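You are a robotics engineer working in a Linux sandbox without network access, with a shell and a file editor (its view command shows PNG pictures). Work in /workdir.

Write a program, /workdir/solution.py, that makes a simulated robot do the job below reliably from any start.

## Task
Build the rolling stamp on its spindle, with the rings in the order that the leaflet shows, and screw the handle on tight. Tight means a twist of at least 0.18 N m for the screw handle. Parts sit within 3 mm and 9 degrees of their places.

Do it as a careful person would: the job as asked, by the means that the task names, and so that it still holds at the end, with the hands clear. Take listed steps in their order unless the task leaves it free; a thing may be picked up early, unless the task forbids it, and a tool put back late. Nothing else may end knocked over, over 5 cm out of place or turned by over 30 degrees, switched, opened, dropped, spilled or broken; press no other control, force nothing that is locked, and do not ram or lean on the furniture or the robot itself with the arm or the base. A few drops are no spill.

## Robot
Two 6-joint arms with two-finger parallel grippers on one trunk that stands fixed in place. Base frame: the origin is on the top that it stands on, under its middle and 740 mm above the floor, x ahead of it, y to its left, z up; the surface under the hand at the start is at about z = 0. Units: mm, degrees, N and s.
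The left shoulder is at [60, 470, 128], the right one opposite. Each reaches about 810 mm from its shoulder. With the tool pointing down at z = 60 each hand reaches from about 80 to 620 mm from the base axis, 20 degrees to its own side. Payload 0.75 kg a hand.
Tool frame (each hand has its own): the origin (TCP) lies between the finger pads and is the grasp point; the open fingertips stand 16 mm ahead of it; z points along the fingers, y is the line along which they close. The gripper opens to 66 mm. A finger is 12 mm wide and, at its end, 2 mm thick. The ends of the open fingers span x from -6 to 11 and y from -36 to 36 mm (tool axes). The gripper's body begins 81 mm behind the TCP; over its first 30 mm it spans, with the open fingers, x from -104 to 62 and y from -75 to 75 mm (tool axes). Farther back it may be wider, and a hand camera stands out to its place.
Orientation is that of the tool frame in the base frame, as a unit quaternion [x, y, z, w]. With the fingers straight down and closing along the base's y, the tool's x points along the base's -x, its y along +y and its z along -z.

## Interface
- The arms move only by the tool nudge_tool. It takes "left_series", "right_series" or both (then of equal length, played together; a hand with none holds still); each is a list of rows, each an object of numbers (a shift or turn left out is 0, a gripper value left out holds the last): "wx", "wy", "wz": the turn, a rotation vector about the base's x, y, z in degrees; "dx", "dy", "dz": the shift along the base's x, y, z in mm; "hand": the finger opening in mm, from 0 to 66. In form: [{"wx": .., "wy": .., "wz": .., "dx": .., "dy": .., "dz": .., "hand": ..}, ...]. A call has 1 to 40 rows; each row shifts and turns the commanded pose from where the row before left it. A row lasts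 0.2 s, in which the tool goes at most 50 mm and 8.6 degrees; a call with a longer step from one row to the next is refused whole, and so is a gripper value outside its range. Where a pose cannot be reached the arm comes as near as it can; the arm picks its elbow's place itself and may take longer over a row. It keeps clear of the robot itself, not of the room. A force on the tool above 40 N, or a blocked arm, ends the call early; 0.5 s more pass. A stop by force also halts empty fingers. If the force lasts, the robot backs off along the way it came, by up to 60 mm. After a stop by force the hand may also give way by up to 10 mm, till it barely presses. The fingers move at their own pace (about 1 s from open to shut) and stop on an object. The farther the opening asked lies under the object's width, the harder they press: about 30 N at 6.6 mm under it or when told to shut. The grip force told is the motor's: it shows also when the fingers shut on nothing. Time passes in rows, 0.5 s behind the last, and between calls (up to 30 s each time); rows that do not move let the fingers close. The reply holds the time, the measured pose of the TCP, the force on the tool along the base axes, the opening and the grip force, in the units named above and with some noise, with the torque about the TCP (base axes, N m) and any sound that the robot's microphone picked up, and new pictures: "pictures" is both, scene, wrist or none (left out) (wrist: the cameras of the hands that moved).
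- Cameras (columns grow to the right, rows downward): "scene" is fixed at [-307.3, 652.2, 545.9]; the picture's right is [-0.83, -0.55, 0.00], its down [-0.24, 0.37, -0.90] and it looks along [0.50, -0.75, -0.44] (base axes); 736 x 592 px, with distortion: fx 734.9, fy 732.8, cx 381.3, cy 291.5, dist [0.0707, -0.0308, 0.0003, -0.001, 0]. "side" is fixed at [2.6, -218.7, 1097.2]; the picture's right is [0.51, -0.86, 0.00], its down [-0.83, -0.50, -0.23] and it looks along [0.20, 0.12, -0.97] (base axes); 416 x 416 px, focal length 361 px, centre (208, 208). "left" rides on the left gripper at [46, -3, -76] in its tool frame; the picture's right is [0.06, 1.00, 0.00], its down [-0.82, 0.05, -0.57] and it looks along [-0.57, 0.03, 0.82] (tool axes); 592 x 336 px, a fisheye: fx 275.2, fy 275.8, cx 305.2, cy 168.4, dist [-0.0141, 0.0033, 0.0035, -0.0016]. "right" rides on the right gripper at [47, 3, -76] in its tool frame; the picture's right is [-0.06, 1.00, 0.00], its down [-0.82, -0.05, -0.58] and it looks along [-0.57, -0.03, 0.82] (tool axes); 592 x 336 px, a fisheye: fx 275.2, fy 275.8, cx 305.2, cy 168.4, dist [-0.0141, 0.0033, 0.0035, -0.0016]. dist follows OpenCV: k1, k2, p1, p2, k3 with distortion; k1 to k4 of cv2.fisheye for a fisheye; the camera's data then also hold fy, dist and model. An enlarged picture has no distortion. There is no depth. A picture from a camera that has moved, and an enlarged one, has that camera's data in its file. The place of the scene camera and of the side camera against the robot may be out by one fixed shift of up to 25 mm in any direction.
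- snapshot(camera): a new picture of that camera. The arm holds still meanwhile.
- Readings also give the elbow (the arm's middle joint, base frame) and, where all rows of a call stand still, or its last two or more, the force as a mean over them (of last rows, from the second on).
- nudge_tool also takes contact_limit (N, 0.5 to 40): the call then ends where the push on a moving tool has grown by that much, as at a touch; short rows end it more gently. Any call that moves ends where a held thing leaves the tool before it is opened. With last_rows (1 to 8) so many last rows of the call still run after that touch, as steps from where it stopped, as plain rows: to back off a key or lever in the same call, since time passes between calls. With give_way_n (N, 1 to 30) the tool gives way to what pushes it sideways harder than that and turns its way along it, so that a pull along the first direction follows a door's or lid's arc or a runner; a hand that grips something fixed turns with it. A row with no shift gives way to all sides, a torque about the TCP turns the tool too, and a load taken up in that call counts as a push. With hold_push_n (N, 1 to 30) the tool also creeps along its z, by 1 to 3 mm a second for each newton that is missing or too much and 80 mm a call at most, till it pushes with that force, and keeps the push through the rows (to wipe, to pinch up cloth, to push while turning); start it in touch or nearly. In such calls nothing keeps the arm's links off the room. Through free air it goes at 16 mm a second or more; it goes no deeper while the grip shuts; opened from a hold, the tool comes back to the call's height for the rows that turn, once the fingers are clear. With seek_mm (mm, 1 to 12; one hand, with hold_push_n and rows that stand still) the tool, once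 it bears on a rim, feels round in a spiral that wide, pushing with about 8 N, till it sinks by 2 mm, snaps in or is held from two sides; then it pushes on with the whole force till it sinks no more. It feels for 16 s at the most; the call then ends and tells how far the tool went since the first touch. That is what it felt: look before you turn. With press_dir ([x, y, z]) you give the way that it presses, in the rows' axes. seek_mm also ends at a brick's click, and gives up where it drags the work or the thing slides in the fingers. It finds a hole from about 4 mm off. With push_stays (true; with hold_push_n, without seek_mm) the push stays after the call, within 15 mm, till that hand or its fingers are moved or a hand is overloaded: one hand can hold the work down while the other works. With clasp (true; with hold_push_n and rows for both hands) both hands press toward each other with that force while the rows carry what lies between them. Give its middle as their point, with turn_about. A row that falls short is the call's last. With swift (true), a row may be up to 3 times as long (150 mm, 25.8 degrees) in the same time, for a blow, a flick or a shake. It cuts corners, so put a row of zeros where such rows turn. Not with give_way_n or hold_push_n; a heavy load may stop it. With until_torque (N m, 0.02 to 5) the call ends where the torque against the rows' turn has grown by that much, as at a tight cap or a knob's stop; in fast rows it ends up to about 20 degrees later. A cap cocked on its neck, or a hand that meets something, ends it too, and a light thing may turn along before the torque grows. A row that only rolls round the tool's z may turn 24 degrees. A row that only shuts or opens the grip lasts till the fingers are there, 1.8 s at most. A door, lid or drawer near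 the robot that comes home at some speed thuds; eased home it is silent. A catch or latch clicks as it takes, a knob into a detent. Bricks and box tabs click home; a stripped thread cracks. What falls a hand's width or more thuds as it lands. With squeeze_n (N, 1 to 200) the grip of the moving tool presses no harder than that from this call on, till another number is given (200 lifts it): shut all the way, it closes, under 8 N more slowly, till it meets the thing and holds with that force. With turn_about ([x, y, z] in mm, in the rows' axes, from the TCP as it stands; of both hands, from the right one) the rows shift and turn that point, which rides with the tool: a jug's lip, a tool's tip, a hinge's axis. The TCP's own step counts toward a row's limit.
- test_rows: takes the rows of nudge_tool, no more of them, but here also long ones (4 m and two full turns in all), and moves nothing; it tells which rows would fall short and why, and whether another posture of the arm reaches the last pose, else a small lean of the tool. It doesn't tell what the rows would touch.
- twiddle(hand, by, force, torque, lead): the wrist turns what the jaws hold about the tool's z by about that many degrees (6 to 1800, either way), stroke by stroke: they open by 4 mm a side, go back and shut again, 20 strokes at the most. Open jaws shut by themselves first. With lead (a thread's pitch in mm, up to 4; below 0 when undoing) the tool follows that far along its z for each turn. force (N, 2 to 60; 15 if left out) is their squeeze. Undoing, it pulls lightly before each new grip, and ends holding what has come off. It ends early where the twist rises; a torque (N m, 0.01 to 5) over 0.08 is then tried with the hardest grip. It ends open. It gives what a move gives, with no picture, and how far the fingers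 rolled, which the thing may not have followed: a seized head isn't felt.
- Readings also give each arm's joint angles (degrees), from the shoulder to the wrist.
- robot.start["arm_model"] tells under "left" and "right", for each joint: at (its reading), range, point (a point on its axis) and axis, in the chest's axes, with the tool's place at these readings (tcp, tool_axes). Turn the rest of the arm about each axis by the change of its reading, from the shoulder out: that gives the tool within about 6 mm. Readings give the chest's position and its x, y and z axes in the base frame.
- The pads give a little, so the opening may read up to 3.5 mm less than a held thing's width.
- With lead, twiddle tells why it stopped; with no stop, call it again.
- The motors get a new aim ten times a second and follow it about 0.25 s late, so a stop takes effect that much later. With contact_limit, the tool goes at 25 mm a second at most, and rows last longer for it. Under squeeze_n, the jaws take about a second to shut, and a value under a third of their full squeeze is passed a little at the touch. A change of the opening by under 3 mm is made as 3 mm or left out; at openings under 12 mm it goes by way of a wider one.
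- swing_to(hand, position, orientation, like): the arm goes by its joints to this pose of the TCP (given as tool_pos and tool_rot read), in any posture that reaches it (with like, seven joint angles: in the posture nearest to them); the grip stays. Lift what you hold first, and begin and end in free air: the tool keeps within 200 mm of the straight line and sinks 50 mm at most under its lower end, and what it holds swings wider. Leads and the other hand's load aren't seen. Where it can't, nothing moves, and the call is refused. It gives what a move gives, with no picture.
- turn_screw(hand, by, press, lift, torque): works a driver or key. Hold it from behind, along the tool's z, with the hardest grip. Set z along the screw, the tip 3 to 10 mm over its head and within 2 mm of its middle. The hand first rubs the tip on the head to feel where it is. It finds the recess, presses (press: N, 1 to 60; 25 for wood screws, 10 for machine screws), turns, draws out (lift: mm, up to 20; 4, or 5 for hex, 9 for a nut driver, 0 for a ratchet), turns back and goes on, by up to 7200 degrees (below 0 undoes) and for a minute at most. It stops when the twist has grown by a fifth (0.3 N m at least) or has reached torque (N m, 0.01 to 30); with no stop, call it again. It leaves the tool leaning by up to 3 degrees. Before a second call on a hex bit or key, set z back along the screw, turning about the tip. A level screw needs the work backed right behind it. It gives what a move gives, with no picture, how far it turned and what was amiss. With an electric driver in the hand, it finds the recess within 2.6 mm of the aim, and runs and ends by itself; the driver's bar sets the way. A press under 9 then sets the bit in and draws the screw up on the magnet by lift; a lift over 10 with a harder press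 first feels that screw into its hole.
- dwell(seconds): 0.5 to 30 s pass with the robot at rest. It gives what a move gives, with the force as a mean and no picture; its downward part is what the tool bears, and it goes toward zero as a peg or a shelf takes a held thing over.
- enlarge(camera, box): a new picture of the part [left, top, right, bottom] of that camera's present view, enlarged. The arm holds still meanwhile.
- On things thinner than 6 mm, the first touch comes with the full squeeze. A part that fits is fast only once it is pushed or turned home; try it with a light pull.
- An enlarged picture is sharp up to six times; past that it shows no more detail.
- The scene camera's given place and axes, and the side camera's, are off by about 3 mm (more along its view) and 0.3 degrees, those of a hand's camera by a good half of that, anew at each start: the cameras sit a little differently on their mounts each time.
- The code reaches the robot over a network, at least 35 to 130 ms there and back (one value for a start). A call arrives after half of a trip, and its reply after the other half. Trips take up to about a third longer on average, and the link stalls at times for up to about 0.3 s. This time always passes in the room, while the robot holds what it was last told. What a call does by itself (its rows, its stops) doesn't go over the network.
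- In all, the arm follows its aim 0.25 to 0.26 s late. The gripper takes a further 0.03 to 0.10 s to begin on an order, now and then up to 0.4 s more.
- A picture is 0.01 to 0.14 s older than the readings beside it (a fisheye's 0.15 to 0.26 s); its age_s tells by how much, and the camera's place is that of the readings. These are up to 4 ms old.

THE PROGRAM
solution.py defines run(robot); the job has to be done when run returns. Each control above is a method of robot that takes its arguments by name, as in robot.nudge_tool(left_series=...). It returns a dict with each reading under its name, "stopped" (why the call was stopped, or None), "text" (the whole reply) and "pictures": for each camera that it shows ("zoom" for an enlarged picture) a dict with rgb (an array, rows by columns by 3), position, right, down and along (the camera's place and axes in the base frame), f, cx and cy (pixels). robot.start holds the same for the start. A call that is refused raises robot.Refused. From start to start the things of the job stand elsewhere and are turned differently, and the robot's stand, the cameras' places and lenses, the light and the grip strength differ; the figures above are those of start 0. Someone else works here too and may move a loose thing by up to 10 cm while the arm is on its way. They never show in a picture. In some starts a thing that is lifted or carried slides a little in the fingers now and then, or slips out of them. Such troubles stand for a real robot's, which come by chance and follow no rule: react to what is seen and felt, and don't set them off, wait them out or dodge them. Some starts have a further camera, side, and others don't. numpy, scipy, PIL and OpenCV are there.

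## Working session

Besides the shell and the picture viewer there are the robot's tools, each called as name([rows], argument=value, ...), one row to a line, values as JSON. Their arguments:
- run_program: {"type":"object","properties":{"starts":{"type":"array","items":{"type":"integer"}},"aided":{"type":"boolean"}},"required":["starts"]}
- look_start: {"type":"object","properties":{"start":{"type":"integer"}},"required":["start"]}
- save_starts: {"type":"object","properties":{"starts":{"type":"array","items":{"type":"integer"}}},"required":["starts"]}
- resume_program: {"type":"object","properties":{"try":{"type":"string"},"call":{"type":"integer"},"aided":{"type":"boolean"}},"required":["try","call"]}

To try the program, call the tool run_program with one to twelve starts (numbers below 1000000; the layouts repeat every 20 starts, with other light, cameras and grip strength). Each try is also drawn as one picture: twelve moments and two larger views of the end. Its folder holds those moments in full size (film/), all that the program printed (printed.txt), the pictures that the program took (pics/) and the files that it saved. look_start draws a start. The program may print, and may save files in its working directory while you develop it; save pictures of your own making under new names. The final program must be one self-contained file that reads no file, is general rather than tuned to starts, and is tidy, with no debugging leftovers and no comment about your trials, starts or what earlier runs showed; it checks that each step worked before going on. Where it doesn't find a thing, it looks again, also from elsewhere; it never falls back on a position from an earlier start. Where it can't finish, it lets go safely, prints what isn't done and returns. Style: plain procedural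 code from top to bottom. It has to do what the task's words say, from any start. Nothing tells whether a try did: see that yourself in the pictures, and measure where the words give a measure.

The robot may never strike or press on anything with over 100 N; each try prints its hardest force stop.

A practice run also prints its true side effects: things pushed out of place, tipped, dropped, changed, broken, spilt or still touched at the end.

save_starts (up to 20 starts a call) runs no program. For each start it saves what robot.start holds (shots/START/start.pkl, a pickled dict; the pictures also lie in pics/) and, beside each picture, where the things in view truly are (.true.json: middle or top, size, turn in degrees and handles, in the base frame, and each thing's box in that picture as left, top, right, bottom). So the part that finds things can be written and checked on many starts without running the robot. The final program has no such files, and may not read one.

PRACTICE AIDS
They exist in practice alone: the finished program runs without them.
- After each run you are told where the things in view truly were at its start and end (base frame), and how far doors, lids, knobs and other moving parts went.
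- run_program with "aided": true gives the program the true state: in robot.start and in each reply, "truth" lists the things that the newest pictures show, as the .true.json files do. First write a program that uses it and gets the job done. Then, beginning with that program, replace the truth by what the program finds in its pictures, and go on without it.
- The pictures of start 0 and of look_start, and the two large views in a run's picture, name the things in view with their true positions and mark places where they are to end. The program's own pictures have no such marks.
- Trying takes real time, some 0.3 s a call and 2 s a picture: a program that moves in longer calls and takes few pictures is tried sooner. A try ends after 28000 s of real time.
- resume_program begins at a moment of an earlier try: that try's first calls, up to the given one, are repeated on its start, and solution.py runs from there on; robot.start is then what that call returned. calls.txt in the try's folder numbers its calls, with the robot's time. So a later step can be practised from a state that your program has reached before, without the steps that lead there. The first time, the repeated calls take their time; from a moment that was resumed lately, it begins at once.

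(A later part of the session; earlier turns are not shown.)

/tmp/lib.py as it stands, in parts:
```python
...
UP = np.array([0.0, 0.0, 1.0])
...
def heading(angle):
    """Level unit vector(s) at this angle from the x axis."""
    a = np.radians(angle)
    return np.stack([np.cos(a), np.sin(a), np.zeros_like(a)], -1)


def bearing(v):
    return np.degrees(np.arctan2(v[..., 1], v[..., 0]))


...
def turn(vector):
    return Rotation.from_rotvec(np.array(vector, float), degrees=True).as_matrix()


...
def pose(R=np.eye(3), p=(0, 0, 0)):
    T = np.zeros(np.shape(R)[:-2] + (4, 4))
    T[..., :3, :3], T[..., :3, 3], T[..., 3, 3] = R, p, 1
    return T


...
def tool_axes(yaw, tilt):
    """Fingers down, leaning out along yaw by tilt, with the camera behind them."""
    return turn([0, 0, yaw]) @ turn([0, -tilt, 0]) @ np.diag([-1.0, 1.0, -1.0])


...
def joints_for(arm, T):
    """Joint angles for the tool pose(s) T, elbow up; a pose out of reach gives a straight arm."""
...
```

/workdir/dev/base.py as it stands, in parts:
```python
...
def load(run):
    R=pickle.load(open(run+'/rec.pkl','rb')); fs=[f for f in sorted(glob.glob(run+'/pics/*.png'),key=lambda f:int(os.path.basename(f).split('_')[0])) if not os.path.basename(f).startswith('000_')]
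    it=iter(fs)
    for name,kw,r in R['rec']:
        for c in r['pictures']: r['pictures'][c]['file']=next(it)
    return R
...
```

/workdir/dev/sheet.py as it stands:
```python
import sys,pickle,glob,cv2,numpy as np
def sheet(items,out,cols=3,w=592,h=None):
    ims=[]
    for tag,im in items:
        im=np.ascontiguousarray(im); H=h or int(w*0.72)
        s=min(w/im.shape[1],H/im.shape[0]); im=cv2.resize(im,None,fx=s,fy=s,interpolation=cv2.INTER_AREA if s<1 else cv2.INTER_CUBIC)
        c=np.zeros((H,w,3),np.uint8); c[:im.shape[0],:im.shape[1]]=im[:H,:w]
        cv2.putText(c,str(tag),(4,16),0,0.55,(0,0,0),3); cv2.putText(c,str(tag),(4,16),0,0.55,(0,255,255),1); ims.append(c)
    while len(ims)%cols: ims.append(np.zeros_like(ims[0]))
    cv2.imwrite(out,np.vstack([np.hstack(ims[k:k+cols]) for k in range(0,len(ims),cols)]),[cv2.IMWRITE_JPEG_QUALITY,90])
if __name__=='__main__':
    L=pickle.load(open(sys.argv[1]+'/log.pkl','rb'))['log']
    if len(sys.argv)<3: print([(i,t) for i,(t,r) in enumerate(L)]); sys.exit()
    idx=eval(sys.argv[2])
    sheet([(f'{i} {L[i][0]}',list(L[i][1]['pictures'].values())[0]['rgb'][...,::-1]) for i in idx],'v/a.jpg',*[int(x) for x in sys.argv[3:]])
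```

```bash
cd /workdir && cat src/60_handle.py src/70_screw.py src/80_job.py src/90_main.py src/dbg.py
```

```text
# ---------------------------------------------------------------- the handle

def squared(T):
    """The handle's pose with its y level: upright if it stands, spun about its own axis if it lies."""
    if stands(T):
        return pose(turn([0, 0, bearing(T[:3, 0])]), T[:3, 3])
    across = unit(np.cross(UP, T[:3, 2]))
    return pose(np.c_[np.cross(across, T[:3, 2]), across, T[:3, 2]], T[:3, 3])


def find_handle(bot, world, near):
    """Look for the handle round a point, from more than one side if need be. Returns it, or None."""
    yaws, point = np.arange(0, 360, 15), np.r_[near[:2], 26.0]
    for distance in (220, 300, 300):
        arm = look_at(bot, world, point, distance, (-15, 0, 15), bot["arms"], yaws)
        score, T = max(handle_in(photo(bot, arm), point, (130, 130), 2.4), key=lambda find: find[0])
        if score > 0.6:
            middle = np.r_[T[:2, 3], 26.0]
            picture = close_up(bot, arm, middle, 65)
            T, match = max((refine_handle(picture, T) for _, T in handle_in(picture, middle, (15, 15))), key=lambda fit: fit[1])
            note("handle", "%.2f %.2f" % (match, score), T[:3, 3], bearing(T[:3, 2]).round(), between(T[:3, 2], UP).round(1))  #DBG
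            keep("fit", (HANDLE, T))  #DBG
            if match > 0.6:
                part = {"name": "handle", "shape": HANDLE, "pose": squared(T)}
                world["loose"] = [other for other in world["loose"] if other["shape"] is not HANDLE] + [part]
                return part
        yaws = yaws[np.abs(wrap(yaws + 90 - bearing(tool_now(bot, arm)[:3, 1]))) > 40]
    return None


def lying_grips(world, T, leans):
    """Grips on the lying handle, with the fingers pointing toward its flange by these angles from its axis."""
    grips = T @ np.array([pose(tool_axes(yaw, way * lean), UP * (90 - lean) / 5) for lean in leans for yaw, way in ((0, 1), (180, -1))])
    corners = tips(grips, HANDLE["width"], opening_for(HANDLE))
    grips[:, 2, 3] += np.maximum(floor_under(world, corners, 2.5) + 2.5 - corners[..., 2], 0).max(1)
    return grips


def top_grips(T):
    """The six grips from above on the standing handle's flats."""
    return pose(np.array([tool_axes(bearing(T[:3, 0]) + 60 * k, 0) for k in range(6)]), T[:3, 3] - UP * 7)


def taking_cost(world, arm, part, grips):
    return (strain(world, arm, grips, opening_for(HANDLE), (part, "floor"), margin=2.5)
            + strain(world, arm, shifted(grips, UP * 60), opening_for(HANDLE), (part,)) / 2)


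def screwing_arm(world, arms):
    return min(arms, key=lambda arm: norm(arm["shoulder"][:2] - world["spindle"]))


def standing_rests(world, arms):
    """Poses in which to stand the handle for the screwing arm, and how awkward each is for it."""
    spots, room = free_spots(world, 40)
    places = spots + UP * HANDLE["height"] / 2
    grips = np.array([top_grips(pose(p=place)) for place in places])
    cost = np.sort(taking_cost(world, screwing_arm(world, arms), None, grips), axis=1)[:, 1] + np.maximum(90 - room, 0) / 5
    spins = [turn([0, 0, spin]) for spin in range(0, 360, 20)]
    good = np.argsort(cost)[:min(40, np.isfinite(cost).sum())]
    return np.array([pose(R, places[k]) for k in good for R in spins]), np.repeat(cost[good], len(spins))


def plan_standing(world, arms, part):
    """How to go on with the lying handle: the arm, its grip, and the pose in which to put it down.

    That is standing on its flange; where no grip allows it, lying so that one will.
    """
    clear = {**world, "loose": [other for other in world["loose"] if other is not part]}
    rests, rest_cost = standing_rests(clear, arms)
    rest_cost += norm(rests[:, :3, 3] - part["pose"][:3, 3]) / 40
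    plans, later = [], []
    for arm in arms:
        grips = lying_grips(world, part["pose"], (38, 45, 55))
        for k, (grip, cost) in enumerate(zip(grips, taking_cost(world, arm, part, grips))):
            costs = resting_cost(clear, arm, {**part, "pose": inverse(grip) @ part["pose"]}, rests) + rest_cost
            plans.append((cost + costs.min(), arm, grip, rests[costs.argmin()]))
            later.append((costs.min(), arm, k))
    if min(plan[0] for plan in plans) < 60:
        return min(plans, key=lambda plan: plan[0])
    after, helper, k = min(later, key=lambda option: option[0])
    rests = np.array([lying_handle(yaw, spot + UP * 18) for spot in free_spots(clear, 60)[0] for yaw in range(0, 360, 30)])
    rest_cost = 2 * taking_cost(clear, helper, None, np.array([lying_grips(clear, T, (38, 45, 55))[k] for T in rests]))
    good = np.argsort(rest_cost)[:60]
    for arm in arms:
        grips = lying_grips(world, part["pose"], (65, 80, 95, 110, 125))
        for grip, cost in zip(grips, taking_cost(world, arm, part, grips)):
            costs = resting_cost(clear, arm, {**part, "pose": inverse(grip) @ part["pose"]}, rests[good]) + rest_cost[good]
            plans.append((cost + costs.min() + after + 40, arm, grip, rests[good][costs.argmin()]))
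    return min(plans, key=lambda plan: plan[0])


def reach_for_handle(bot, world, arm, part, grip):
    """Go above the grip, measure the handle again and take it. Returns whether it was still there."""
    make_way(bot, world, arm)
    fingers(bot, arm, 66)
    travel(bot, world, arm, shifted(grip, UP * 60))
    T, match = refine_handle(close_up(bot, arm, part["pose"][:3, 3], 60), part["pose"])
    note("handle close", "%.2f" % match, T[:3, 3] - part["pose"][:3, 3], turn_of(T[:3, :3] @ part["pose"][:3, :3].T))  #DBG
    keep("fit", (HANDLE, T))  #DBG
    if match < 0.6 or norm(T[:3, 3] - part["pose"][:3, 3]) > 8:
        return False
    T = squared(T)
    if stands(T):
        grip = max(top_grips(T), key=lambda option: option[:3, 0] @ grip[:3, 0])
        T = pose(turn([0, 0, bearing(grip[:3, 0])]), T[:3, 3])
    else:
        grip = shifted(grip, (T[:3, 3] - part["pose"][:3, 3]) * [1, 1, 0])
    part["pose"] = T
    take(bot, world, arm, part, grip)
    return True


def measure_held_handle(bot, arm):
    """Measure how the handle sits in the fingers, which hold it by two flats or two corners."""
    picture = {**photo(bot, arm), "free": None, "in_hand": True}
    spin = 30 if reading(bot, arm, "opening") > HANDLE["width"] + 1.5 else 0
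    held = arm["held"]["pose"] @ spun(spin)
    for size in (1.0, 0.45):
        starts = [moved(held, size * np.array([x, 0, z, 0, lean, 0])) for lean in (0, 8, -8)
                  for x, z in ((0, 0), (0, 6), (0, 12), (0, -6), (5, 0), (-5, 0), (5, 6), (-5, 6))]
        held, match = measure_handle(picture, starts, [3, 1, 3, 1.5, 6, 1.5])
    keep("fit", (HANDLE, tool_now(bot, arm) @ held))  #DBG
    held = held @ spun(-spin)
    note("held handle", "%.2f" % match, held[:3, 3] - arm["held"]["pose"][:3, 3], turn_of(held[:3, :3] @ arm["held"]["pose"][:3, :3].T), held[:3, 3], held[:3, 2])  #DBG
    if not holding(bot, arm) or match < 0.4:
        raise Failed("the handle is not seen in the fingers")
    arm["held"]["pose"] = held


def pick_handle(bot, world):
    """Stand the handle on its flange, then take it from above. Returns the arm that holds it."""
    for _ in range(7):
        part = next((find_handle(bot, world, part["pose"][:3, 3]) for part in world["loose"] if part["shape"] is HANDLE), None)
        if part is None:
            raise Failed("the handle is not in sight")
        if stands(part["pose"]):
            arm, grips = screwing_arm(world, bot["arms"]), top_grips(part["pose"])
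            cost = taking_cost(world, arm, part, grips)
            if cost.min() == np.inf:
                raise Failed("the handle stands out of reach")
            if reach_for_handle(bot, world, arm, part, grips[cost.argmin()]):
                return arm
            continue
        cost, arm, grip, rest = plan_standing(world, bot["arms"], part)
        note("handle plan", cost, arm["hand"], joints_for(arm, grip), rest[:3, 3], rest[:3, 2], joints_for(arm, rest @ inverse(part["pose"]) @ grip))  #DBG
        if cost == np.inf:
            raise Failed("no way to grip the handle")
        if reach_for_handle(bot, world, arm, part, grip):
            travel(bot, world, arm, shifted(rest @ inverse(arm["held"]["pose"]), UP * 45))
            measure_held_handle(bot, arm)
            put_down(bot, world, arm, rest)
    raise Failed("the handle could not be taken up")
# ---------------------------------------------------------------- screwing

def plumb(arm, held, foot, roll):
    """The tool pose that holds the handle upright with its underside at foot.

    It leans outward where the arm's reach needs that.
    """
    out = bearing(foot - arm["shoulder"])
    for lean in np.arange(0, 20, 0.5):
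        R = turn(heading(out - 90) * lean) @ tool_axes(out + roll, 0) @ tipped_onto(held[:3, 2], -UP)
        T = pose(R, foot - R @ carry(held, -UP * HANDLE["height"] / 2))
        if joint_room(arm, joints_for(arm, T)) > 1:
            return T
    raise Failed("the spindle is out of reach")


def set_on_stud(bot, world, arm):
    """Set the held handle's hole on the stud and let go. Returns where its underside is."""
    def holding_at(foot):
        return plumb(arm, arm["held"]["pose"], foot, roll)

    def depth():
        return stud[2] - carry(tool_now(bot, arm) @ arm["held"]["pose"], -UP * HANDLE["height"] / 2)[2]

    stud = np.r_[world["spindle"], STUD_TOP]
    roll = 90 * arm["signs"][0]
    beside = stud + UP * 11 + heading(bearing(stud - arm["shoulder"]) + roll) * 24
    travel(bot, world, arm, holding_at(beside + UP * 8))
    for width in (6, 6, 8, 10):
        measure_held_handle(bot, arm)
        slide(bot, arm, holding_at(beside), step=8)
        settle(bot, arm, holding_at(beside), level=2, height=2, tries=3)
        stud = measure_tip(world, close_up(bot, arm, stud, 30))[:3, 3]
        slide(bot, arm, holding_at(stud + UP * 8), step=8)
        measure_held_handle(bot, arm)
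        slide(bot, arm, holding_at(stud + UP * 4), step=3)
        settle(bot, arm, holding_at(stud + UP * 3), level=0.5, height=1.5)
        slide(bot, arm, holding_at(stud - UP * (LEAD_IN + 1)), step=2, rest=3)
        note("lowered", "%.1f" % depth(), carry(tool_now(bot, arm) @ arm["held"]["pose"], -UP * 33) - stud, reading(bot, arm, "wrist_force"), between(tool_now(bot, arm)[:3, 2], -UP))  #DBG
        if depth() < LEAD_IN - 1.5:
            play(bot, arm, [], rest=3, hold_push_n=8, seek_mm=width)
            note("sought", "%.1f" % depth(), carry(tool_now(bot, arm) @ arm["held"]["pose"], -UP * 33) - stud, bot["reply"]["text"][-250:].split("\n")[-1])  #DBG
        measure_held_handle(bot, arm)
        note("depth", "%.1f" % depth())  #DBG
        if depth() > LEAD_IN - 2.5:
            fingers(bot, arm, 50)
            arm["held"] = None
            return stud - UP * LEAD_IN
        slide(bot, arm, holding_at(stud + UP * 14), step=5)
    raise Failed("the handle does not go onto the stud")


def square_up(bot, arm, T):
    """Aim the tool afresh at T, allowing for the arm's sag. Returns the axis about which that aim rolls."""
    aim = as_read(arm, joints_for(arm, T) - SAG)
    call(bot, "swing_to", hand=arm["hand"], position=aim[:3, 3].tolist(),
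         orientation=Rotation.from_matrix(aim[:3, :3]).as_quat().tolist(), like=reading(bot, arm, "joint angles"))
    return aim[:3, 2]


def roll_wrist(bot, arm, axis, angle, step, shift=(0, 0, 0), **options):
    count = max(int(np.ceil(abs(angle) / step)), 1)
    return play(bot, arm, [np.r_[shift, axis * angle] / count] * count, **options)


def twist(bot, arm):
    """The torque with which the handle resists being screwed on."""
    return -np.dot(reading(bot, arm, "wrist_torque"), tool_now(bot, arm)[:3, 2])


def take_flats(bot, arm, axis, place, roll):
    """Roll the open fingers round the handle to this angle of the wrist, and shut them on its flats."""
    for _ in range(4):
        miss = np.clip(place - tool_now(bot, arm)[:3, 3], -6, 6)
        if roll_wrist(bot, arm, axis, roll - joints_now(bot, arm)[5], 20, 0.7 * miss, rest=1):
            break
        note("   flats", tool_now(bot, arm)[:3, 3] - place, joints_now(bot, arm)[5].round(1))  #DBG
        if norm(place - tool_now(bot, arm)[:3, 3]) < 2.5:
            break
    if not abs(fingers(bot, arm, 0) - HANDLE["width"]) < 5.5:
        raise Failed("the fingers missed the handle on the stud")


def tighten(bot, arm, axis, idle):
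    """Turn on in small steps till the handle is tight. Returns whether it is."""
    twists, shut = [0.0], reading(bot, arm, "opening")
    for _ in range(28):
        roll_wrist(bot, arm, axis, 2.5, 2.5, rest=2)
        twists.append(twist(bot, arm) - idle)
        prised = reading(bot, arm, "opening") > shut + 0.6
        note("   tighten", "%.2f" % twists[-1], reading(bot, arm, "opening"), joints_now(bot, arm)[5].round(1))  #DBG
        if np.mean(twists[-2:]) > (0.7 * TIGHT if prised else TIGHT) or twists[-1] > 1.3 * TIGHT:
            print(f"The handle is tight, with {twists[-1]:.2f} N m.")
            return True
        if len(twists) > 12 and max(twists[-4:]) < 0.1:
            break
    return False


def screwing_grip(arm, foot, roll):
    """The tool pose on the handle whose underside is at foot, with the wrist at this angle."""
    return plumb(arm, pose(tool_axes(0, 0), -UP * 5), foot, -roll)


def screw_home(bot, arm, foot, flat):
    """Screw the handle on, stroke by stroke, till it is tight.

    The fingers stand open round it, and would meet its flats with the wrist at the angle flat.
    """
    idle, snug, axis = [0.04], False, None
    for _ in range(18):
        if axis is None:
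            axis = square_up(bot, arm, screwing_grip(arm, foot, joints_now(bot, arm)[5]))
        start = wrap(flat + 20, 60) - 20 if snug else wrap(flat + 135, 60) - 135
        take_flats(bot, arm, axis, screwing_grip(arm, foot, start)[:3, 3], start)
        if snug and tighten(bot, arm, axis, np.median(idle)):
            return
        stroke = 150 - joints_now(bot, arm)[5]
        if roll_wrist(bot, arm, axis, stroke, 7.5, axis * PITCH * stroke / 360, until_torque=0.13):
            snug, axis = True, None
        else:
            snug = twist(bot, arm) > np.median(idle) + 0.1
            idle.append(twist(bot, arm))
        flat = joints_now(bot, arm)[5]
        foot = np.r_[foot[:2], max(foot[2] - PITCH * (flat - start) / 360, SHAFT_TOP)]
        note("stroke", "%.0f" % (flat - start), snug, "%.2f" % twist(bot, arm), reading(bot, arm, "opening"), tool_now(bot, arm)[:3, 3] - foot, reading(bot, arm, "wrist_force"))  #DBG
        fingers(bot, arm, 50)
    raise Failed("the handle does not get tight")


def beside_handle(arm, foot):
    """The tool pose, toward the shoulder, from which the open fingers pass round the handle on the spindle."""
    out = bearing(foot - arm["shoulder"])
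    return pose(tool_axes(out, 0), foot - heading(out) * 70 + UP * 42)


def leave_handle(bot, arm, foot):
    """Take the fingers from round the handle on the spindle."""
    fingers(bot, arm, 66)
    axis = square_up(bot, arm, tool_now(bot, arm))
    roll_wrist(bot, arm, axis, -joints_now(bot, arm)[5], 20, rest=1)
    slide(bot, arm, beside_handle(arm, foot), step=12, rest=2)


def handle_on_spindle(bot, world, arm):
    """From beside the spindle, the pose of the handle's underside on it, or None."""
    expected = on_spindle(world, [0], SHAFT_TOP + HANDLE["height"] / 2)[0]
    picture = close_up(bot, arm, expected[:3, 3], 55)
    starts = [shifted(expected, UP * rise) @ spun(spin) for rise in (0, 3, 6) for spin in (0, 15, 30, 45)]
    T, match = measure_handle(picture, starts, [1.5, 1.5, 3, 1.5, 1.5, 10])
    note("on spindle", "%.2f" % match, T[:3, 3] - expected[:3, 3], between(T[:3, 2], UP))  #DBG
    keep("fit", (HANDLE, T))  #DBG
    return T @ pose(p=-UP * HANDLE["height"] / 2) if match > 0.55 else None
# ---------------------------------------------------------------- the job

def set_aside(bot, world, arm):
    """Put the held part down on a free spot of the board."""
    shape, spots = arm["held"]["shape"], free_spots(world, 50)[0]
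    rests = [pose(turn([0, 0, spin]), spot + UP * shape["height"] / 2) for spot in spots for spin in range(0, 360, 30)]
    if shape is HANDLE:
        rests += [lying_handle(yaw, spot + UP * 18) for spot in spots for yaw in range(0, 360, 30)]
    cost = resting_cost(world, arm, arm["held"], np.array(rests))
    if cost.min() == np.inf:
        raise Failed(f"there is no place to put the {arm['held']['name']} down")
    put_down(bot, world, arm, rests[cost.argmin()])


def free_hands(bot, world):
    """Put down what the hands hold, and park them with the fingers open."""
    for arm in sorted(bot["arms"], key=lambda arm: tool_now(bot, arm)[2, 3]):
        for _ in range(3):
            try:
                if not holding(bot, arm):
                    arm["held"] = None
                if tool_now(bot, arm)[2, 3] < 70:
                    slide(bot, arm, shifted(tool_now(bot, arm), UP * 50), step=12)
                if arm["held"]:
                    set_aside(bot, world, arm)
                fingers(bot, arm, 66)
                park(bot, world, arm)
                break
            except Failed as trouble:
                print(f"Trouble: {trouble}.")
                note("TROUBLE in free_hands", trouble)  #DBG


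def persist(bot, world, step, *details):
    """Try a step till it has worked; after a failure, free the hands and look over the table again."""
    for attempt in range(5):
        try:
            if attempt and "spindle" in world and step is not take_stock:
                take_stock(bot, world)
            return step(bot, world, *details)
        except Failed as trouble:
            print(f"Trouble: {trouble}.")
            note("TROUBLE", trouble)  #DBG
            free_hands(bot, world)
    raise Failed("five tries failed")


def seen_from_elsewhere(bot, world, height, check):
    """Whether the check holds for a camera that looks at the spindle from one of two sides."""
    yaws = np.arange(0, 360, 15)
    for _ in range(2):
        arm = look_at(bot, world, np.r_[world["spindle"], height], 170, (25, 40), bot["arms"], yaws)
        if check(arm):
            return True
        yaws = yaws[np.abs(wrap(yaws + 90 - bearing(tool_now(bot, arm)[:3, 1]))) > 40]
    return False


def add_disc(bot, world, name):
    """Put a ring or spacer on the spindle, and see that it lies on the stack."""
    if not (world["unsure"] and seen_from_elsewhere(bot, world, world["top"], lambda arm: seated(bot, world, arm, name))):
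        arm = pick_disc(bot, world, name)
        world["unsure"] = True
        thread(bot, world, arm)
        if not seated(bot, world, arm, name):
            raise Failed(f"the {name} is not seen on the stack")
    world["unsure"] = False
    world["top"] += shape_of(name)["height"]


def add_handle(bot, world):
    """Screw the handle on, and see that it sits on the stack."""
    arm, foot, found = screwing_arm(world, bot["arms"]), np.r_[world["spindle"], SHAFT_TOP], None
    if world["top"] > STUD_TOP:
        make_way(bot, world, arm)
        travel(bot, world, arm, beside_handle(arm, foot))
        found = handle_on_spindle(bot, world, arm)
    if found is None:
        world["top"] = min(world["top"], SHAFT_TOP)
        foot = set_on_stud(bot, world, pick_handle(bot, world))
        world["top"] = STUD_TOP + HANDLE["height"]
        flat = joints_now(bot, arm)[5]
    else:
        foot = found[:3, 3]
        slide(bot, arm, screwing_grip(arm, foot, 0), step=10)
        flat = bearing(foot - arm["shoulder"]) - bearing(found[:3, 0])
    keep("state", pickle.dumps((bot["arms"], world, foot)))  #DBG
    try:
        screw_home(bot, arm, foot, flat)
    finally:
        leave_handle(bot, arm, foot)
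    found = handle_on_spindle(bot, world, arm)
    if found is None or abs(found[2, 3] - SHAFT_TOP) > 2.5:
        raise Failed("the handle is not seen sitting on the stack")


def run(robot):
    bot = {"robot": robot, "reply": robot.start, "arms": [make_arm(robot.start, hand) for hand in HANDS]}
    world = {"loose": [], "top": SEAT_TOP, "surveys": 0, "unsure": False}
    missing = ["rings and spacers", "handle"]
    try:
        persist(bot, world, take_stock)
        keep("arms", [{k: v for k, v in a.items() if k not in ("lens",)} for a in bot["arms"]])  #DBG
        order = persist(bot, world, read_leaflet)
        missing = [name for ring in order for name in (ring, "spacer")][:-1] + ["handle"]
        while missing[0] != "handle":
            persist(bot, world, add_disc, missing[0])
            missing.pop(0)
        persist(bot, world, add_handle)
        print("The stamp is built.")
    except Failed as trouble:
        print(f"Not done ({trouble}). Still to go on the spindle: {', '.join(missing)}.")
    free_hands(bot, world)
import pickle, time, traceback, os
np.set_printoptions(precision=2, suppress=True, linewidth=220)
REC = []
CLOCK = [0]
def note(*a):
    with open('log.txt', 'a') as f: print('%4d %6.1f' % (len(REC), CLOCK[0]), *a, file=f)
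class Proxy:
    def __init__(self, robot):
        self.robot = robot; self.start = robot.start; self.Refused = robot.Refused; self.truth = None
    def __getattr__(self, name):
        def f(**kw):
            r = getattr(self.robot, name)(**kw)
            CLOCK[0] = r.get('clock', CLOCK[0])
            rr = {k: v for k, v in r.items() if k != 'pictures'}
            rr['pictures'] = {c: {k: v for k, v in p.items() if k != 'rgb'} for c, p in (r.get('pictures') or {}).items()}
            REC.append((name, kw, rr))
            if r.get('truth'): self.truth = r['truth']
            extra = [l for l in r['text'].split('\n') if 'sound' in l or 'heard' in l]
            if extra: note('SOUND', extra)
            return r
        return f
KEEP = {}
def keep(key, value): KEEP.setdefault(key, []).append((len(REC), value))
_run = run
def run(robot):
    p = Proxy(robot)
    try: _run(p)
    except Exception: note(traceback.format_exc()); raise
    finally:
        st = {k: v for k, v in robot.start.items() if k != 'pictures'}
        pickle.dump(dict(start=st, rec=REC, keep=KEEP), open('rec.pkl', 'wb'))
```

```bash
cd /workdir && cat lg.sh; cat runs/020_start106/printed.txt; grep -n "lowered" runs/020_start106/log.txt; awk '/lowered/{f=1} f' runs/020_start106/log.txt | cut -c1-150 | head -150
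```

```text
#!/bin/bash
# lg.sh RUN [from line] : the log without the routine lines
for r in $1; do echo "== $r"; grep -v -E "settled|fingers|adjust|  stand|stock|^  File|^    |Traceback|^$" $r/log.txt | tail -n +${2:-1} | cut -c1-${3:-190}; done
Trouble: the fingers missed the handle on the stud.
The handle is tight, with 0.40 N m.
The stamp is built.
151: 398  640.5 lowered 6.6 [ 0.59 -0.95 -6.56] [-10.5, 17.0, -6.9] 1.2487529588888
 398  640.5 lowered 6.6 [ 0.59 -0.95 -6.56] [-10.5, 17.0, -6.9] 1.2487529588888
 399  640.5 held handle 0.83 [-0.14  0.13  0.03] [ 0.82  0.09 -0.26] [-0.65  1.19 -7.43] [-0.01  0.02 -1.  ]
 399  640.5 depth 6.6
 402  648.3    flats [ 1.15 -1.67 -3.14] -149.4
 403  649.3    flats [ 1.22 -1.19 -5.73] -150.2
 404  650.4    flats [ 0.72 -0.5  -6.59] -150.2
 405  651.4    flats [-1.42  2.68  9.01] -149.8
 407  662.5 stroke 299 False 0.11 24.9 [-2.97  0.63 38.09] [1.1, -3.1, 8.9]
 409  667.8    flats [  0.14  -2.72 -11.78] -150.0
 410  668.9    flats [-0.43  1.14 -0.32] -150.3
 413  684.6 stroke 300 False 0.08 24.9 [-1.92  1.81 36.74] [-10.0, 15.8, -11.6]
 415  690.1    flats [0.87 0.24 0.18] -150.1
 418  704.6 stroke 300 False 0.07 25.3 [-0.13  0.43 25.31] [-7.9, 11.8, -12.8]
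 420  709.9    flats [0.93 0.83 2.25] -149.6
 421  710.9    flats [ 1.01 -1.01 -6.36] -150.7
 422  711.9    flats [-0.06  1.24  3.87] -150.3
 423  713.0    flats [ 0.52  0.01 -2.89] -150.2
 426  727.7 stroke 300 False 0.07 25.3 [-1.12  0.43 27.15] [-10.1, 18.9, -13.5]
 428  733.0    flats [-0.39  0.83  0.44] -149.4
 430  745.3 stroke 300 False 0.06 25.3 [-1.62  2.25 33.43] [-12.3, 19.6, -14.8]
 432  750.3    flats [1.02 0.15 4.1 ] -149.9
 433  751.4    flats [ 1.29 -0.89 -3.33] -150.8
 434  752.6    flats [ 1.76 -1.22 -8.29] -150.6
 435  753.7    flats [ 0.66  0.08 -7.18] -150.6
 438  765.6 stroke 300 False 0.03 25.3 [-0.94  1.02 28.01] [0.7, -1.8, -2.2]
 440  770.9    flats [-1.1  -0.29 -0.88] -150.0
 443  781.6 stroke 300 False 0.06 25.3 [-1.12  2.05 33.91] [-5.1, 8.7, -7.0]
 445  786.9    flats [-0.44 -0.22 -5.13] -150.3
 446  788.0    flats [-1.38  1.75  8.59] -150.2
 447  789.0    flats [-0.48  0.35  7.26] -150.2
 448  790.0    flats [  0.55  -2.45 -11.79] -150.7
 453  798.5 TROUBLE the fingers missed the handle on the stud
 498  880.5 stand [325.3   20.26   0.27] 0.6286149162861492
 498  880.5 stock []
 498  880.5 handle spot [  63. -349.   24.] 0.34392598
 501  895.3 handle 0.10 0.78 [ 221.64 -214.2    41.05] 40.0 5.6
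 504  901.8 handle 0.27 0.76 [ -20.13 -358.67   26.06] 93.0 93.7
 508  914.5 handle 0.49 1.05 [ -84.09 -298.58   26.17] -0.0 92.0
 511  923.9 on spindle 0.93 [ 0.07  0.02 -0.26] 0.07839619241291564
 514  929.9    flats [ 0.28 -1.21 -8.35] -150.9
 515  930.9    flats [-1.15  0.87  7.63] -151.2
 516  932.0    flats [ 0.4  -1.09 -4.68] -151.2
 517  933.0    flats [-0.29  0.03 -0.89] -151.2
 519  938.7 STOP stopped in row 11 (left hand): the torque grew by the amount asked; the commanded pose is now the measured one
 519  938.7 stroke 74 True 0.00 25.3 [ 0.02 -0.54 27.17] [1.7, -3.0, 3.3]
 522  942.5    flats [  1.1   -2.11 -11.85] -17.7
 523  943.5    flats [-0.77  0.94  0.68] -17.3
 525  946.0    tighten 0.08 25.3 -15.1
 526  947.2    tighten 0.28 25.3 -13.2
 527  948.5    tighten 0.33 25.3 -11.0
 528  949.7    tighten 0.40 25.3 -8.7
 533  955.3 on spindle 0.93 [ 0.36 -0.21 -0.2 ] 0.06583295010453503
```

```bash
cd /workdir && cat dev/calls.py; python3 dev/calls.py runs/020_start106 398 453 left | cut -c1-210
```

```text
exec(open('/workdir/dev/base.py').read())
R=pickle.load(open(sys.argv[1]+'/rec.pkl','rb')); a,b=int(sys.argv[2]),int(sys.argv[3]); h=sys.argv[4]
for i,(n,kw,r) in enumerate(R['rec']):
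    if a<=i+1<=b and 'clock' in r:
        rows=kw.get(h+'_series',[]); tot=np.array([[x.get(k,0) for k in ROW] for x in rows]).sum(0) if rows else ''
        print(i+1,n[:5],len(rows),tot,[x['hand'] for x in rows if 'hand' in x],'|',np.array(r[h+'_tool_pos']),np.array(r[h+'_joint angles'])[[0,1,3,4,5,6]],np.array(r[h+'_wrist_force']),r[h+'_opening'],(r['stopped'] or '')[:40], kw.get('position',''))
398 nudge 8 [  0.08  -0.07 -10.08   1.3    0.83  -0.07] [] | [322.8  15.4 232.3] [ 60.3  40.2  27.7  -0.9 109.9 -90.7] [-10.5  17.   -6.9] 25.3  
400 nudge 1 [0 0 0 0 0 0] [50.0] | [322.9  15.4 232.3] [ 60.3  40.3  27.5  -1.  109.9 -90.7] [ 1.6 -3.3  3. ] 50.2  
401 swing 0  [] | [322.4  16.6 238.4] [ 60.3  40.7  25.5  -1.2 111.3 -90.7] [-10.4  19.5 -10.6] 50.2  [321.7595609599935, 16.150773369162984, 245.08783930325504]
402 nudge 13 [ -0.09  -0.94  -2.12 -11.78  10.1  239.43] [] | [323.4  13.6 232.2] [ 60.5  41.6  25.1  -1.3 111.1 148.9] [-4.   7.7 -3.9] 50.2  
403 nudge 2 [-0.8   1.17  2.2  -0.02  0.02  0.44] [] | [323.5  14.1 229.6] [ 60.5  41.7  25.5  -1.4 111.  149.6] [  8.3 -14.3   7.8] 50.2  
404 nudge 2 [-0.85  0.83  4.01  0.02 -0.01 -0.35] [] | [323.   14.8 228.7] [ 60.5  41.6  25.8  -1.4 111.1 149.5] [-4.4  6.  -7.7] 50.2  
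405 nudge 2 [-0.5   0.35  4.2   0.02 -0.01 -0.35] [] | [320.8  17.9 244.4] [ 60.5  41.4  23.   -1.4 113.2 149.2] [-9.1 16.1 -9.9] 50.2  
406 nudge 1 [0 0 0 0 0 0] [0.0] | [320.9  17.2 245.6] [ 60.5  42.   21.5  -1.3 113.9 149.2] [  7.8 -14.   16.2] 24.9  
407 nudge 40 [   0.04   -0.04   -0.83   14.71  -12.62 -299.05] [] | [319.4  15.4 244.6] [  60.7   44.    17.7   -1.3  116.  -150.2] [ 1.1 -3.1  8.9] 24.9  
408 nudge 1 [0 0 0 0 0 0] [50.0] | [319.8  15.7 247.1] [  60.7   44.2   16.9   -1.4  116.4 -150.8] [-6.7 10.7 -4.9] 49.9  
409 nudge 17 [  1.61  -0.37  -4.2  -14.76  12.66 300.04] [] | [322.4  12.6 222.6] [ 60.6  42.9  24.6  -1.3 111.8 149.5] [ 13.1 -22.9   8.7] 49.9  
410 nudge 2 [-0.1   1.9   4.2  -0.02  0.02  0.41] [] | [321.8  16.4 234.1] [ 60.5  42.5  22.9  -1.3 113.4 149.8] [-2.8  4.3 -4.3] 49.9  
411 nudge 1 [0 0 0 0 0 0] [0.0] | [321.5  17.1 239.7] [ 60.5  42.2  22.3  -1.3 113.6 150.1] [  8.8 -16.5  14. ] 24.9  
412 nudge 40 [   0.04   -0.03   -0.81   14.4   -12.35 -292.67] [] | [320.7  16.7 240.3] [  60.5   41.8   23.    -1.2  113.1 -143.1] [-6.9 13.3 -5.3] 24.9  
413 nudge 1 [ 0.   -0.   -0.02  0.36 -0.31 -7.32] [] | [320.5  16.6 242.4] [  60.5   42.5   21.1   -1.2  114.2 -150.1] [-10.   15.8 -11.6] 24.9  
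414 nudge 1 [0 0 0 0 0 0] [50.0] | [320.4  17.1 246.5] [  60.5   42.3   20.6   -1.2  114.4 -150.6] [-8.5 14.5 -9.8] 49.9  
415 nudge 17 [  1.25  -1.33  -4.2  -14.74  12.65 299.72] [] | [323.1  15.5 233.8] [ 60.4  42.6  22.9  -1.3 112.9 149.5] [-2.4  2.6 -3.2] 49.9  
416 nudge 1 [0 0 0 0 0 0] [0.0] | [322.8  14.8 230. ] [ 60.4  42.3  24.2  -1.2 112.1 149.6] [-8.1 14.6 -6.1] 25.3  
417 nudge 40 [   0.04   -0.03   -0.81   14.38  -12.33 -292.24] [] | [322.9  14.1 227.4] [  60.5   42.    25.3   -1.3  111.4 -143.1] [ 2.4 -6.1 -0.5] 25.3  
418 nudge 1 [ 0.   -0.   -0.02  0.36 -0.31 -7.31] [] | [322.4  15.3 230.1] [  60.4   41.3   26.1   -1.2  111.  -150.5] [ -7.9  11.8 -12.8] 25.3  
419 nudge 1 [0 0 0 0 0 0] [50.0] | [322.1  15.8 235.1] [  60.4   41.3   25.    -1.2  111.8 -150.6] [-6.9 11.8 -8. ] 50.2  
420 nudge 17 [  0.11  -0.37  -1.59 -14.73  12.64 299.51] [] | [323.2  16.1 235.1] [ 60.4  41.4  24.8  -1.4 111.8 149. ] [-6.4 10.6 -6.7] 50.2  
421 nudge 2 [-0.65 -0.58 -1.58 -0.03  0.02  0.57] [] | [323.3  14.3 226.4] [ 60.4  41.6  26.3  -1.2 110.8 150. ] [  9.8 -15.9   8. ] 50.2  
422 nudge 2 [-0.71  0.71  4.2   0.03 -0.02 -0.51] [] | [322.2  16.5 236.7] [ 60.4  41.4  24.6  -1.2 112.  149.7] [-8.  15.6 -9.3] 50.2  
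423 nudge 2 [ 0.04 -0.87 -2.71  0.01 -0.01 -0.15] [] | [322.8  15.3 229.9] [ 60.4  41.5  25.7  -1.2 111.3 149.7] [  8.4 -15.5   8.2] 50.2  
424 nudge 1 [0 0 0 0 0 0] [0.0] | [322.9  14.8 227.6] [ 60.4  41.5  26.2  -1.2 110.9 149.7] [ 11.2 -21.   10.7] 25.3  
425 nudge 40 [   0.04   -0.03   -0.81   14.38  -12.33 -292.26] [] | [321.8  14.5 226.7] [  60.6   41.5   26.3   -1.3  111.  -143.2] [ 2.1 -2.9 -2. ] 25.3  
426 nudge 1 [ 0.   -0.   -0.02  0.36 -0.31 -7.31] [] | [321.4  15.3 231.1] [  60.6   41.4   25.7   -1.3  111.5 -150.4] [-10.1  18.9 -13.5] 25.3  
427 nudge 1 [0 0 0 0 0 0] [50.0] | [322.3  13.6 226.3] [  60.6   41.5   26.4   -1.3  110.7 -150.6] [  7.4 -12.8   5.4] 50.2  
428 nudge 17 [  0.08   1.05   3.95 -14.74  12.64 299.59] [] | [322.   15.9 232.4] [ 60.5  41.6  25.   -1.3 111.8 148.8] [ 4.6 -9.6  4.1] 50.2  
429 nudge 1 [0 0 0 0 0 0] [0.0] | [322.   15.9 232.6] [ 60.5  41.5  25.1  -1.3 111.8 149.1] [-3.3  3.8  0.3] 25.3  
430 nudge 40 [   0.04   -0.04   -0.83   14.71  -12.62 -299.07] [] | [320.9  17.1 236.6] [  60.5   40.9   25.4   -1.3  111.8 -150.1] [-12.3  19.6 -14.8] 25.3  
431 nudge 1 [0 0 0 0 0 0] [50.0] | [321.   17.2 237. ] [  60.5   41.    25.1   -1.2  112.  -150.5] [ 1.1 -3.   2.1] 50.2  
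432 nudge 17 [  0.98  -1.5   -4.08 -14.75  12.65 299.74] [] | [323.4  15.2 235.3] [ 60.4  41.5  24.6  -1.4 111.6 149.4] [-10.1  17.3 -10.6] 50.2  
433 nudge 2 [-0.71 -0.1  -2.87 -0.03  0.03  0.61] [] | [323.7  14.2 227.8] [ 60.4  41.7  25.8  -1.3 110.9 150.2] [  7.6 -12.9   8.3] 50.2  
434 nudge 2 [-0.9   0.62  2.33  0.01 -0.01 -0.26] [] | [324.2  13.9 222.8] [ 60.4  41.8  26.7  -1.3 110.4 150.1] [ 10.2 -17.7   8.1] 50.2  
435 nudge 2 [-1.24  0.85  4.2   0.   -0.   -0.08] [] | [323.1  15.2 223.9] [ 60.4  41.6  26.7  -1.3 110.8 150.1] [-2.8  6.5 -8. ] 50.2  
436 nudge 1 [0 0 0 0 0 0] [0.0] | [322.8  15.7 228.5] [ 60.4  41.6  25.8  -1.3 111.4 150.1] [ 3.3 -5.9  0.7] 25.3  
437 nudge 40 [   0.04   -0.03   -0.81   14.4   -12.35 -292.68] [] | [321.6  15.8 230.3] [  60.5   41.1   26.4   -1.3  111.  -142.9] [-1.3  0.5 -4.2] 25.3  
438 nudge 1 [ 0.   -0.   -0.02  0.36 -0.31 -7.32] [] | [321.6  15.9 230.3] [  60.5   41.1   26.4   -1.3  111.  -150.2] [ 0.7 -1.8 -2.2] 25.3  
439 nudge 1 [0 0 0 0 0 0] [50.0] | [321.7  15.7 230.8] [  60.5   41.    26.3   -1.3  111.1 -150.5] [-6.4 10.4 -8.3] 50.2  
440 nudge 17 [  0.5   -0.43  -0.35 -14.74  12.65 299.71] [] | [321.3  14.8 229.4] [ 60.6  41.1  26.6  -1.2 110.8 149.5] [ 5.2 -8.7  3.9] 50.2  
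441 nudge 1 [0 0 0 0 0 0] [0.0] | [321.3  14.9 229.5] [ 60.6  41.1  26.6  -1.2 110.8 149.6] [  7.6 -12.5   5.6] 25.3  
442 nudge 40 [   0.04   -0.03   -0.81   14.38  -12.33 -292.24] [] | [321.4  16.9 234.9] [  60.5   41.    25.6   -1.3  111.6 -143.1] [  4.8 -10.5   4.8] 25.3  
443 nudge 1 [ 0.   -0.   -0.02  0.36 -0.31 -7.31] [] | [321.4  16.9 235.4] [  60.5   41.    25.5   -1.3  111.7 -150.2] [-5.1  8.7 -7. ] 25.3  
444 nudge 1 [0 0 0 0 0 0] [50.0] | [321.5  16.9 237.1] [  60.5   41.    25.1   -1.3  111.8 -150.6] [ 1.  -1.4  0.8] 50.2  
445 nudge 17 [  0.62  -1.29  -4.2  -14.75  12.65 299.75] [] | [322.   14.9 224.3] [ 60.5  41.1  27.6  -1.3 110.3 149.6] [-4.5  9.  -8.2] 50.2  
446 nudge 2 [ 0.31  0.16  3.59 -0.    0.    0.1 ] [] | [321.   16.8 238.1] [ 60.5  40.9  25.1  -1.3 111.8 149.6] [-10.6  17.4 -10.3] 50.2  
447 nudge 2 [ 0.96 -1.23 -4.2  -0.01  0.01  0.16] [] | [321.9  15.4 236.8] [ 60.5  41.   25.2  -1.3 111.4 149.6] [ 4.3 -6.5  6.1] 50.2  
448 nudge 2 [ 0.33 -0.25 -4.2  -0.01  0.01  0.17] [] | [323.   12.7 217.6] [ 60.5  41.2  28.8  -1.2 109.1 150.1] [ 11.6 -20.7   8.6] 50.2  
449 nudge 1 [0 0 0 0 0 0] [0.0] | [322.9  14.  219.4] [ 60.5  40.7  29.3  -1.2 108.9 150.3] [-6.3 11.6 -6.3] 40.9  
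450 nudge 1 [0 0 0 0 0 0] [66.0] | [323.5  13.1 219.7] [ 60.5  40.7  29.2  -1.2 108.7 150.3] [  8.9 -14.9   7.7] 66.0  
451 swing 0  [] | [324.1  12.2 218.5] [ 60.4  40.7  29.4  -1.2 108.3 150.3] [  6.3 -11.    7.2] 66.0  [323.168567243322, 13.6889284165119, 229.4985732127123]
452 nudge 9 [   0.      0.      0.      5.95   -4.67 -150.57] [] | [323.7  12.6 218.2] [ 60.4  40.7  29.5  -1.1 108.5  -0.5] [-1.7  1.   0.3] 66.0  
453 nudge 9 [-37.78  63.59  38.87  -0.92  -0.76   0.09] [] | [288.   71.8 248.6] [ 60.7  20.5  58.   -1.2 100.3  -0.2] [ 10.  -16.5   8.4] 66.0  
```

```bash
cd /workdir && for r in 103 109 113; do echo == $r; awk '/lowered/{f=1} f' runs/020_start$r/log.txt | grep -E "flats|stroke" | cut -c1-110 | head -30; done; python3 - <<'E'
exec(open('/workdir/dev/base.py').read())
R=pickle.load(open('runs/020_start106/rec.pkl','rb'))
arms,world,foot=pickle.loads(R['keep']['state'][0][1])
arm=arms[0]; print(arm['lengths'],arm['bend'],arm['offset'],foot)
for up in (28,36,42):
  for lean in (0,2,4,6,8,10):
    out=bearing(foot-arm['shoulder'])
    Rm=turn(heading(out-90)*lean)@tool_axes(out,0)
    print(up,lean,joints_for(arm,pose(Rm,foot+UP*up)))
E
```

```text
== 103
 445  659.8    flats [-0.1  -0.09  1.15] -150.4
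 448  671.9 stroke 300 False 0.04 25.2 [ 0.45 -1.68 29.2 ] [-5.7, 16.2, -3.5]
 450  677.1    flats [ 1.31 -0.68 -1.87] -150.5
 453  687.6 stroke 300 False 0.06 25.2 [ 0.6  -0.19 25.86] [2.1, -6.6, 2.3]
 455  692.6    flats [1.18 0.91 1.98] -150.2
 458  703.1 stroke 300 False 0.06 24.9 [ 0.11  0.12 30.39] [-3.1, 9.2, -0.8]
 460  708.4    flats [ 1.29 -0.09 -0.18] -150.4
 463  719.1 stroke 300 False 0.08 25.2 [ 0.83 -1.08 27.75] [4.5, -15.8, 12.1]
 465  724.2    flats [ 1.21 -0.38  0.66] -150.2
 468  734.8 stroke 300 False 0.04 25.2 [ 0.83 -0.67 29.71] [-0.3, -0.2, -1.3]
 470  739.9    flats [ 2.23 -1.77 -1.13] -150.3
 471  740.9    flats [ 1.92 -1.28 -2.2 ] -151.4
 472  741.9    flats [ 1.7  -0.38 -2.25] -151.2
 473  742.8    flats [-0.29  0.11 -4.11] -150.8
 476  753.8 stroke 300 False 0.02 25.2 [-0.4   0.81 25.47] [1.0, 1.3, -6.9]
 478  758.9    flats [-1.44 -0.28  6.65] -149.9
 479  759.9    flats [-0.96 -0.88  2.03] -150.6
 482  770.4 stroke 300 False 0.04 25.2 [ 0.79  0.52 29.18] [3.1, -11.3, 6.1]
 484  775.6    flats [-0.2  0.  -0.1] -149.9
 486  779.9 stroke 75 True -0.04 25.2 [-0.51 -0.01 27.85] [2.6, -8.9, 6.1]
 489  783.4    flats [ 0.49 -0.29 -0.61] -16.0
== 109
 514  851.7    flats [0.92 0.22 1.7 ] -149.4
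 516  863.2 stroke 299 False 0.06 25.2 [ 0.51  0.52 29.42] [0.7, 0.9, 4.4]
 518  869.0    flats [0.51 0.22 1.32] -150.8
 521  881.3 stroke 300 False 0.01 25.2 [ 0.52  0.71 28.02] [4.6, 8.2, 7.7]
 523  887.4    flats [0.12 0.81 0.42] -150.4
 526  901.0 stroke 300 False 0.07 25.2 [ 0.22  1.11 28.06] [-3.9, -8.0, -0.1]
 528  907.1    flats [-0.08  1.42  1.48] -150.4
 531  920.6 stroke 300 False 0.09 25.2 [ 0.21  0.81 29.39] [-3.9, -9.3, -1.7]
 533  926.4    flats [ 0.31  1.21 -0.21] -150.5
 536  941.7 stroke 300 False 0.07 25.2 [ 0.82  1.21 27.42] [6.3, 10.4, 8.7]
 538  947.6    flats [ 0.21  1.11 -4.01] -149.9
 539  948.7    flats [-0.19  0.31 -3.72] -150.3
 540  949.7    flats [-0.59 -0.99 -1.13] -150.5
 543  960.5 stroke 300 False 0.04 25.2 [-0.08 -0.69 27.92] [-4.2, -8.2, -10.6]
 545  966.6    flats [ 1.03 -0.69  1.72] -149.7
 548  977.4 stroke 300 False 0.09 25.2 [-0.48  0.42 29.89] [0.5, 2.3, 0.0]
 550  982.7    flats [ 1.02 -0.59  0.73] -150.0
 552  987.1 stroke 75 True -0.01 25.4 [-0.18 -0.89 29.5 ] [4.4, 8.1, 4.5]
 555  991.3    flats [-0.09  0.91 -4.27] -15.4
 556  992.3    flats [-0.3  -0.09 -4.19] -15.4
 557  993.4    flats [ 0.83 -0.79  0.93] -15.2
== 113
 442  655.6    flats [-0.19 -0.19  1.32] -150.1
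 445  666.1 stroke 300 False 0.10 25.3 [ 0.41  0.01 29.1 ] [-3.1, -4.0, 0.2]
 447  671.3    flats [-0.58  0.91 -0.25] -150.3
 450  682.2 stroke 300 False 0.03 25.3 [ 0.62  0.31 27.47] [-1.5, -3.1, 0.8]
 452  687.4    flats [-1.07  1.59 -0.5 ] -149.7
 455  697.9 stroke 300 False 0.05 25.3 [ 0.52  0.41 27.72] [-2.9, -7.3, -0.1]
 457  703.0    flats [-0.07  1.3   0.24] -150.5
 460  713.5 stroke 300 False 0.07 25.3 [ 0.82  0.41 28.15] [-6.8, -13.0, -5.0]
 462  718.6    flats [-0.07  0.91 -1.7 ] -150.2
 465  729.2 stroke 300 False 0.07 25.3 [ 0.13  0.3  27.6 ] [-5.7, -9.6, -4.4]
 467  734.4    flats [-0.07  1.49  1.2 ] -150.3
 470  747.4 stroke 300 False 0.07 25.3 [ 0.82  0.41 29.62] [-6.5, -9.7, -3.4]
 472  752.4    flats [-0.17  0.72 -2.2 ] -150.5
 475  762.9 stroke 300 False 0.11 25.3 [ 0.23  1.4  27.06] [-4.9, -7.5, -2.6]
 477  768.0    flats [-0.47  0.82 -2.18] -150.6
 479  772.4 stroke 66 True -0.05 25.3 [-0.48  0.94 25.78] [-3.0, -4.8, 0.4]
 482  775.9    flats [0.02 0.62 0.87] -25.0
(np.float64(305.85717254954153), np.float64(299.954746586881), np.float64(199.70793674764155)) 11.22852589560925 [ 0.7  -0.3   0.05 -0.99  1.35 -0.54] [324.95  20.03 208.94]
28 0 [-59.81  44.76  17.8    0.37 117.34  -0.12]
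28 2 [-59.81  39.03  28.72   0.36 110.16  -0.16]
28 4 [-59.82  35.51  35.19   0.37 105.21  -0.18]
28 6 [-59.82  32.66  40.33   0.37 100.91  -0.2 ]
28 8 [-59.82  30.18  44.77   0.37  96.95  -0.22]
28 10 [-59.83  27.94  48.75   0.38  93.21  -0.23]
36 0 [-59.81  47.37  11.23   0.39 121.3   -0.1 ]
36 2 [-59.82  41.5   22.42   0.37 113.99  -0.14]
36 4 [-59.82  36.93  31.     0.37 107.98  -0.17]
36 6 [-59.82  33.67  36.95   0.37 103.28  -0.19]
36 8 [-59.83  30.96  41.85   0.38  99.1   -0.21]
36 10 [-59.83  28.57  46.13   0.38  95.21  -0.22]
42 0 [-59.82  46.89  11.23   0.39 121.78  -0.1 ]
42 2 [-59.82  46.55  11.23   0.4  120.12  -0.1 ]
42 4 [-59.82  38.37  27.09   0.38 110.44  -0.16]
42 6 [-59.83  34.62  34.05   0.38 105.23  -0.18]
42 8 [-59.83  31.67  39.42   0.38 100.81  -0.2 ]
42 10 [-59.84  29.12  44.     0.39  96.78  -0.22]
```

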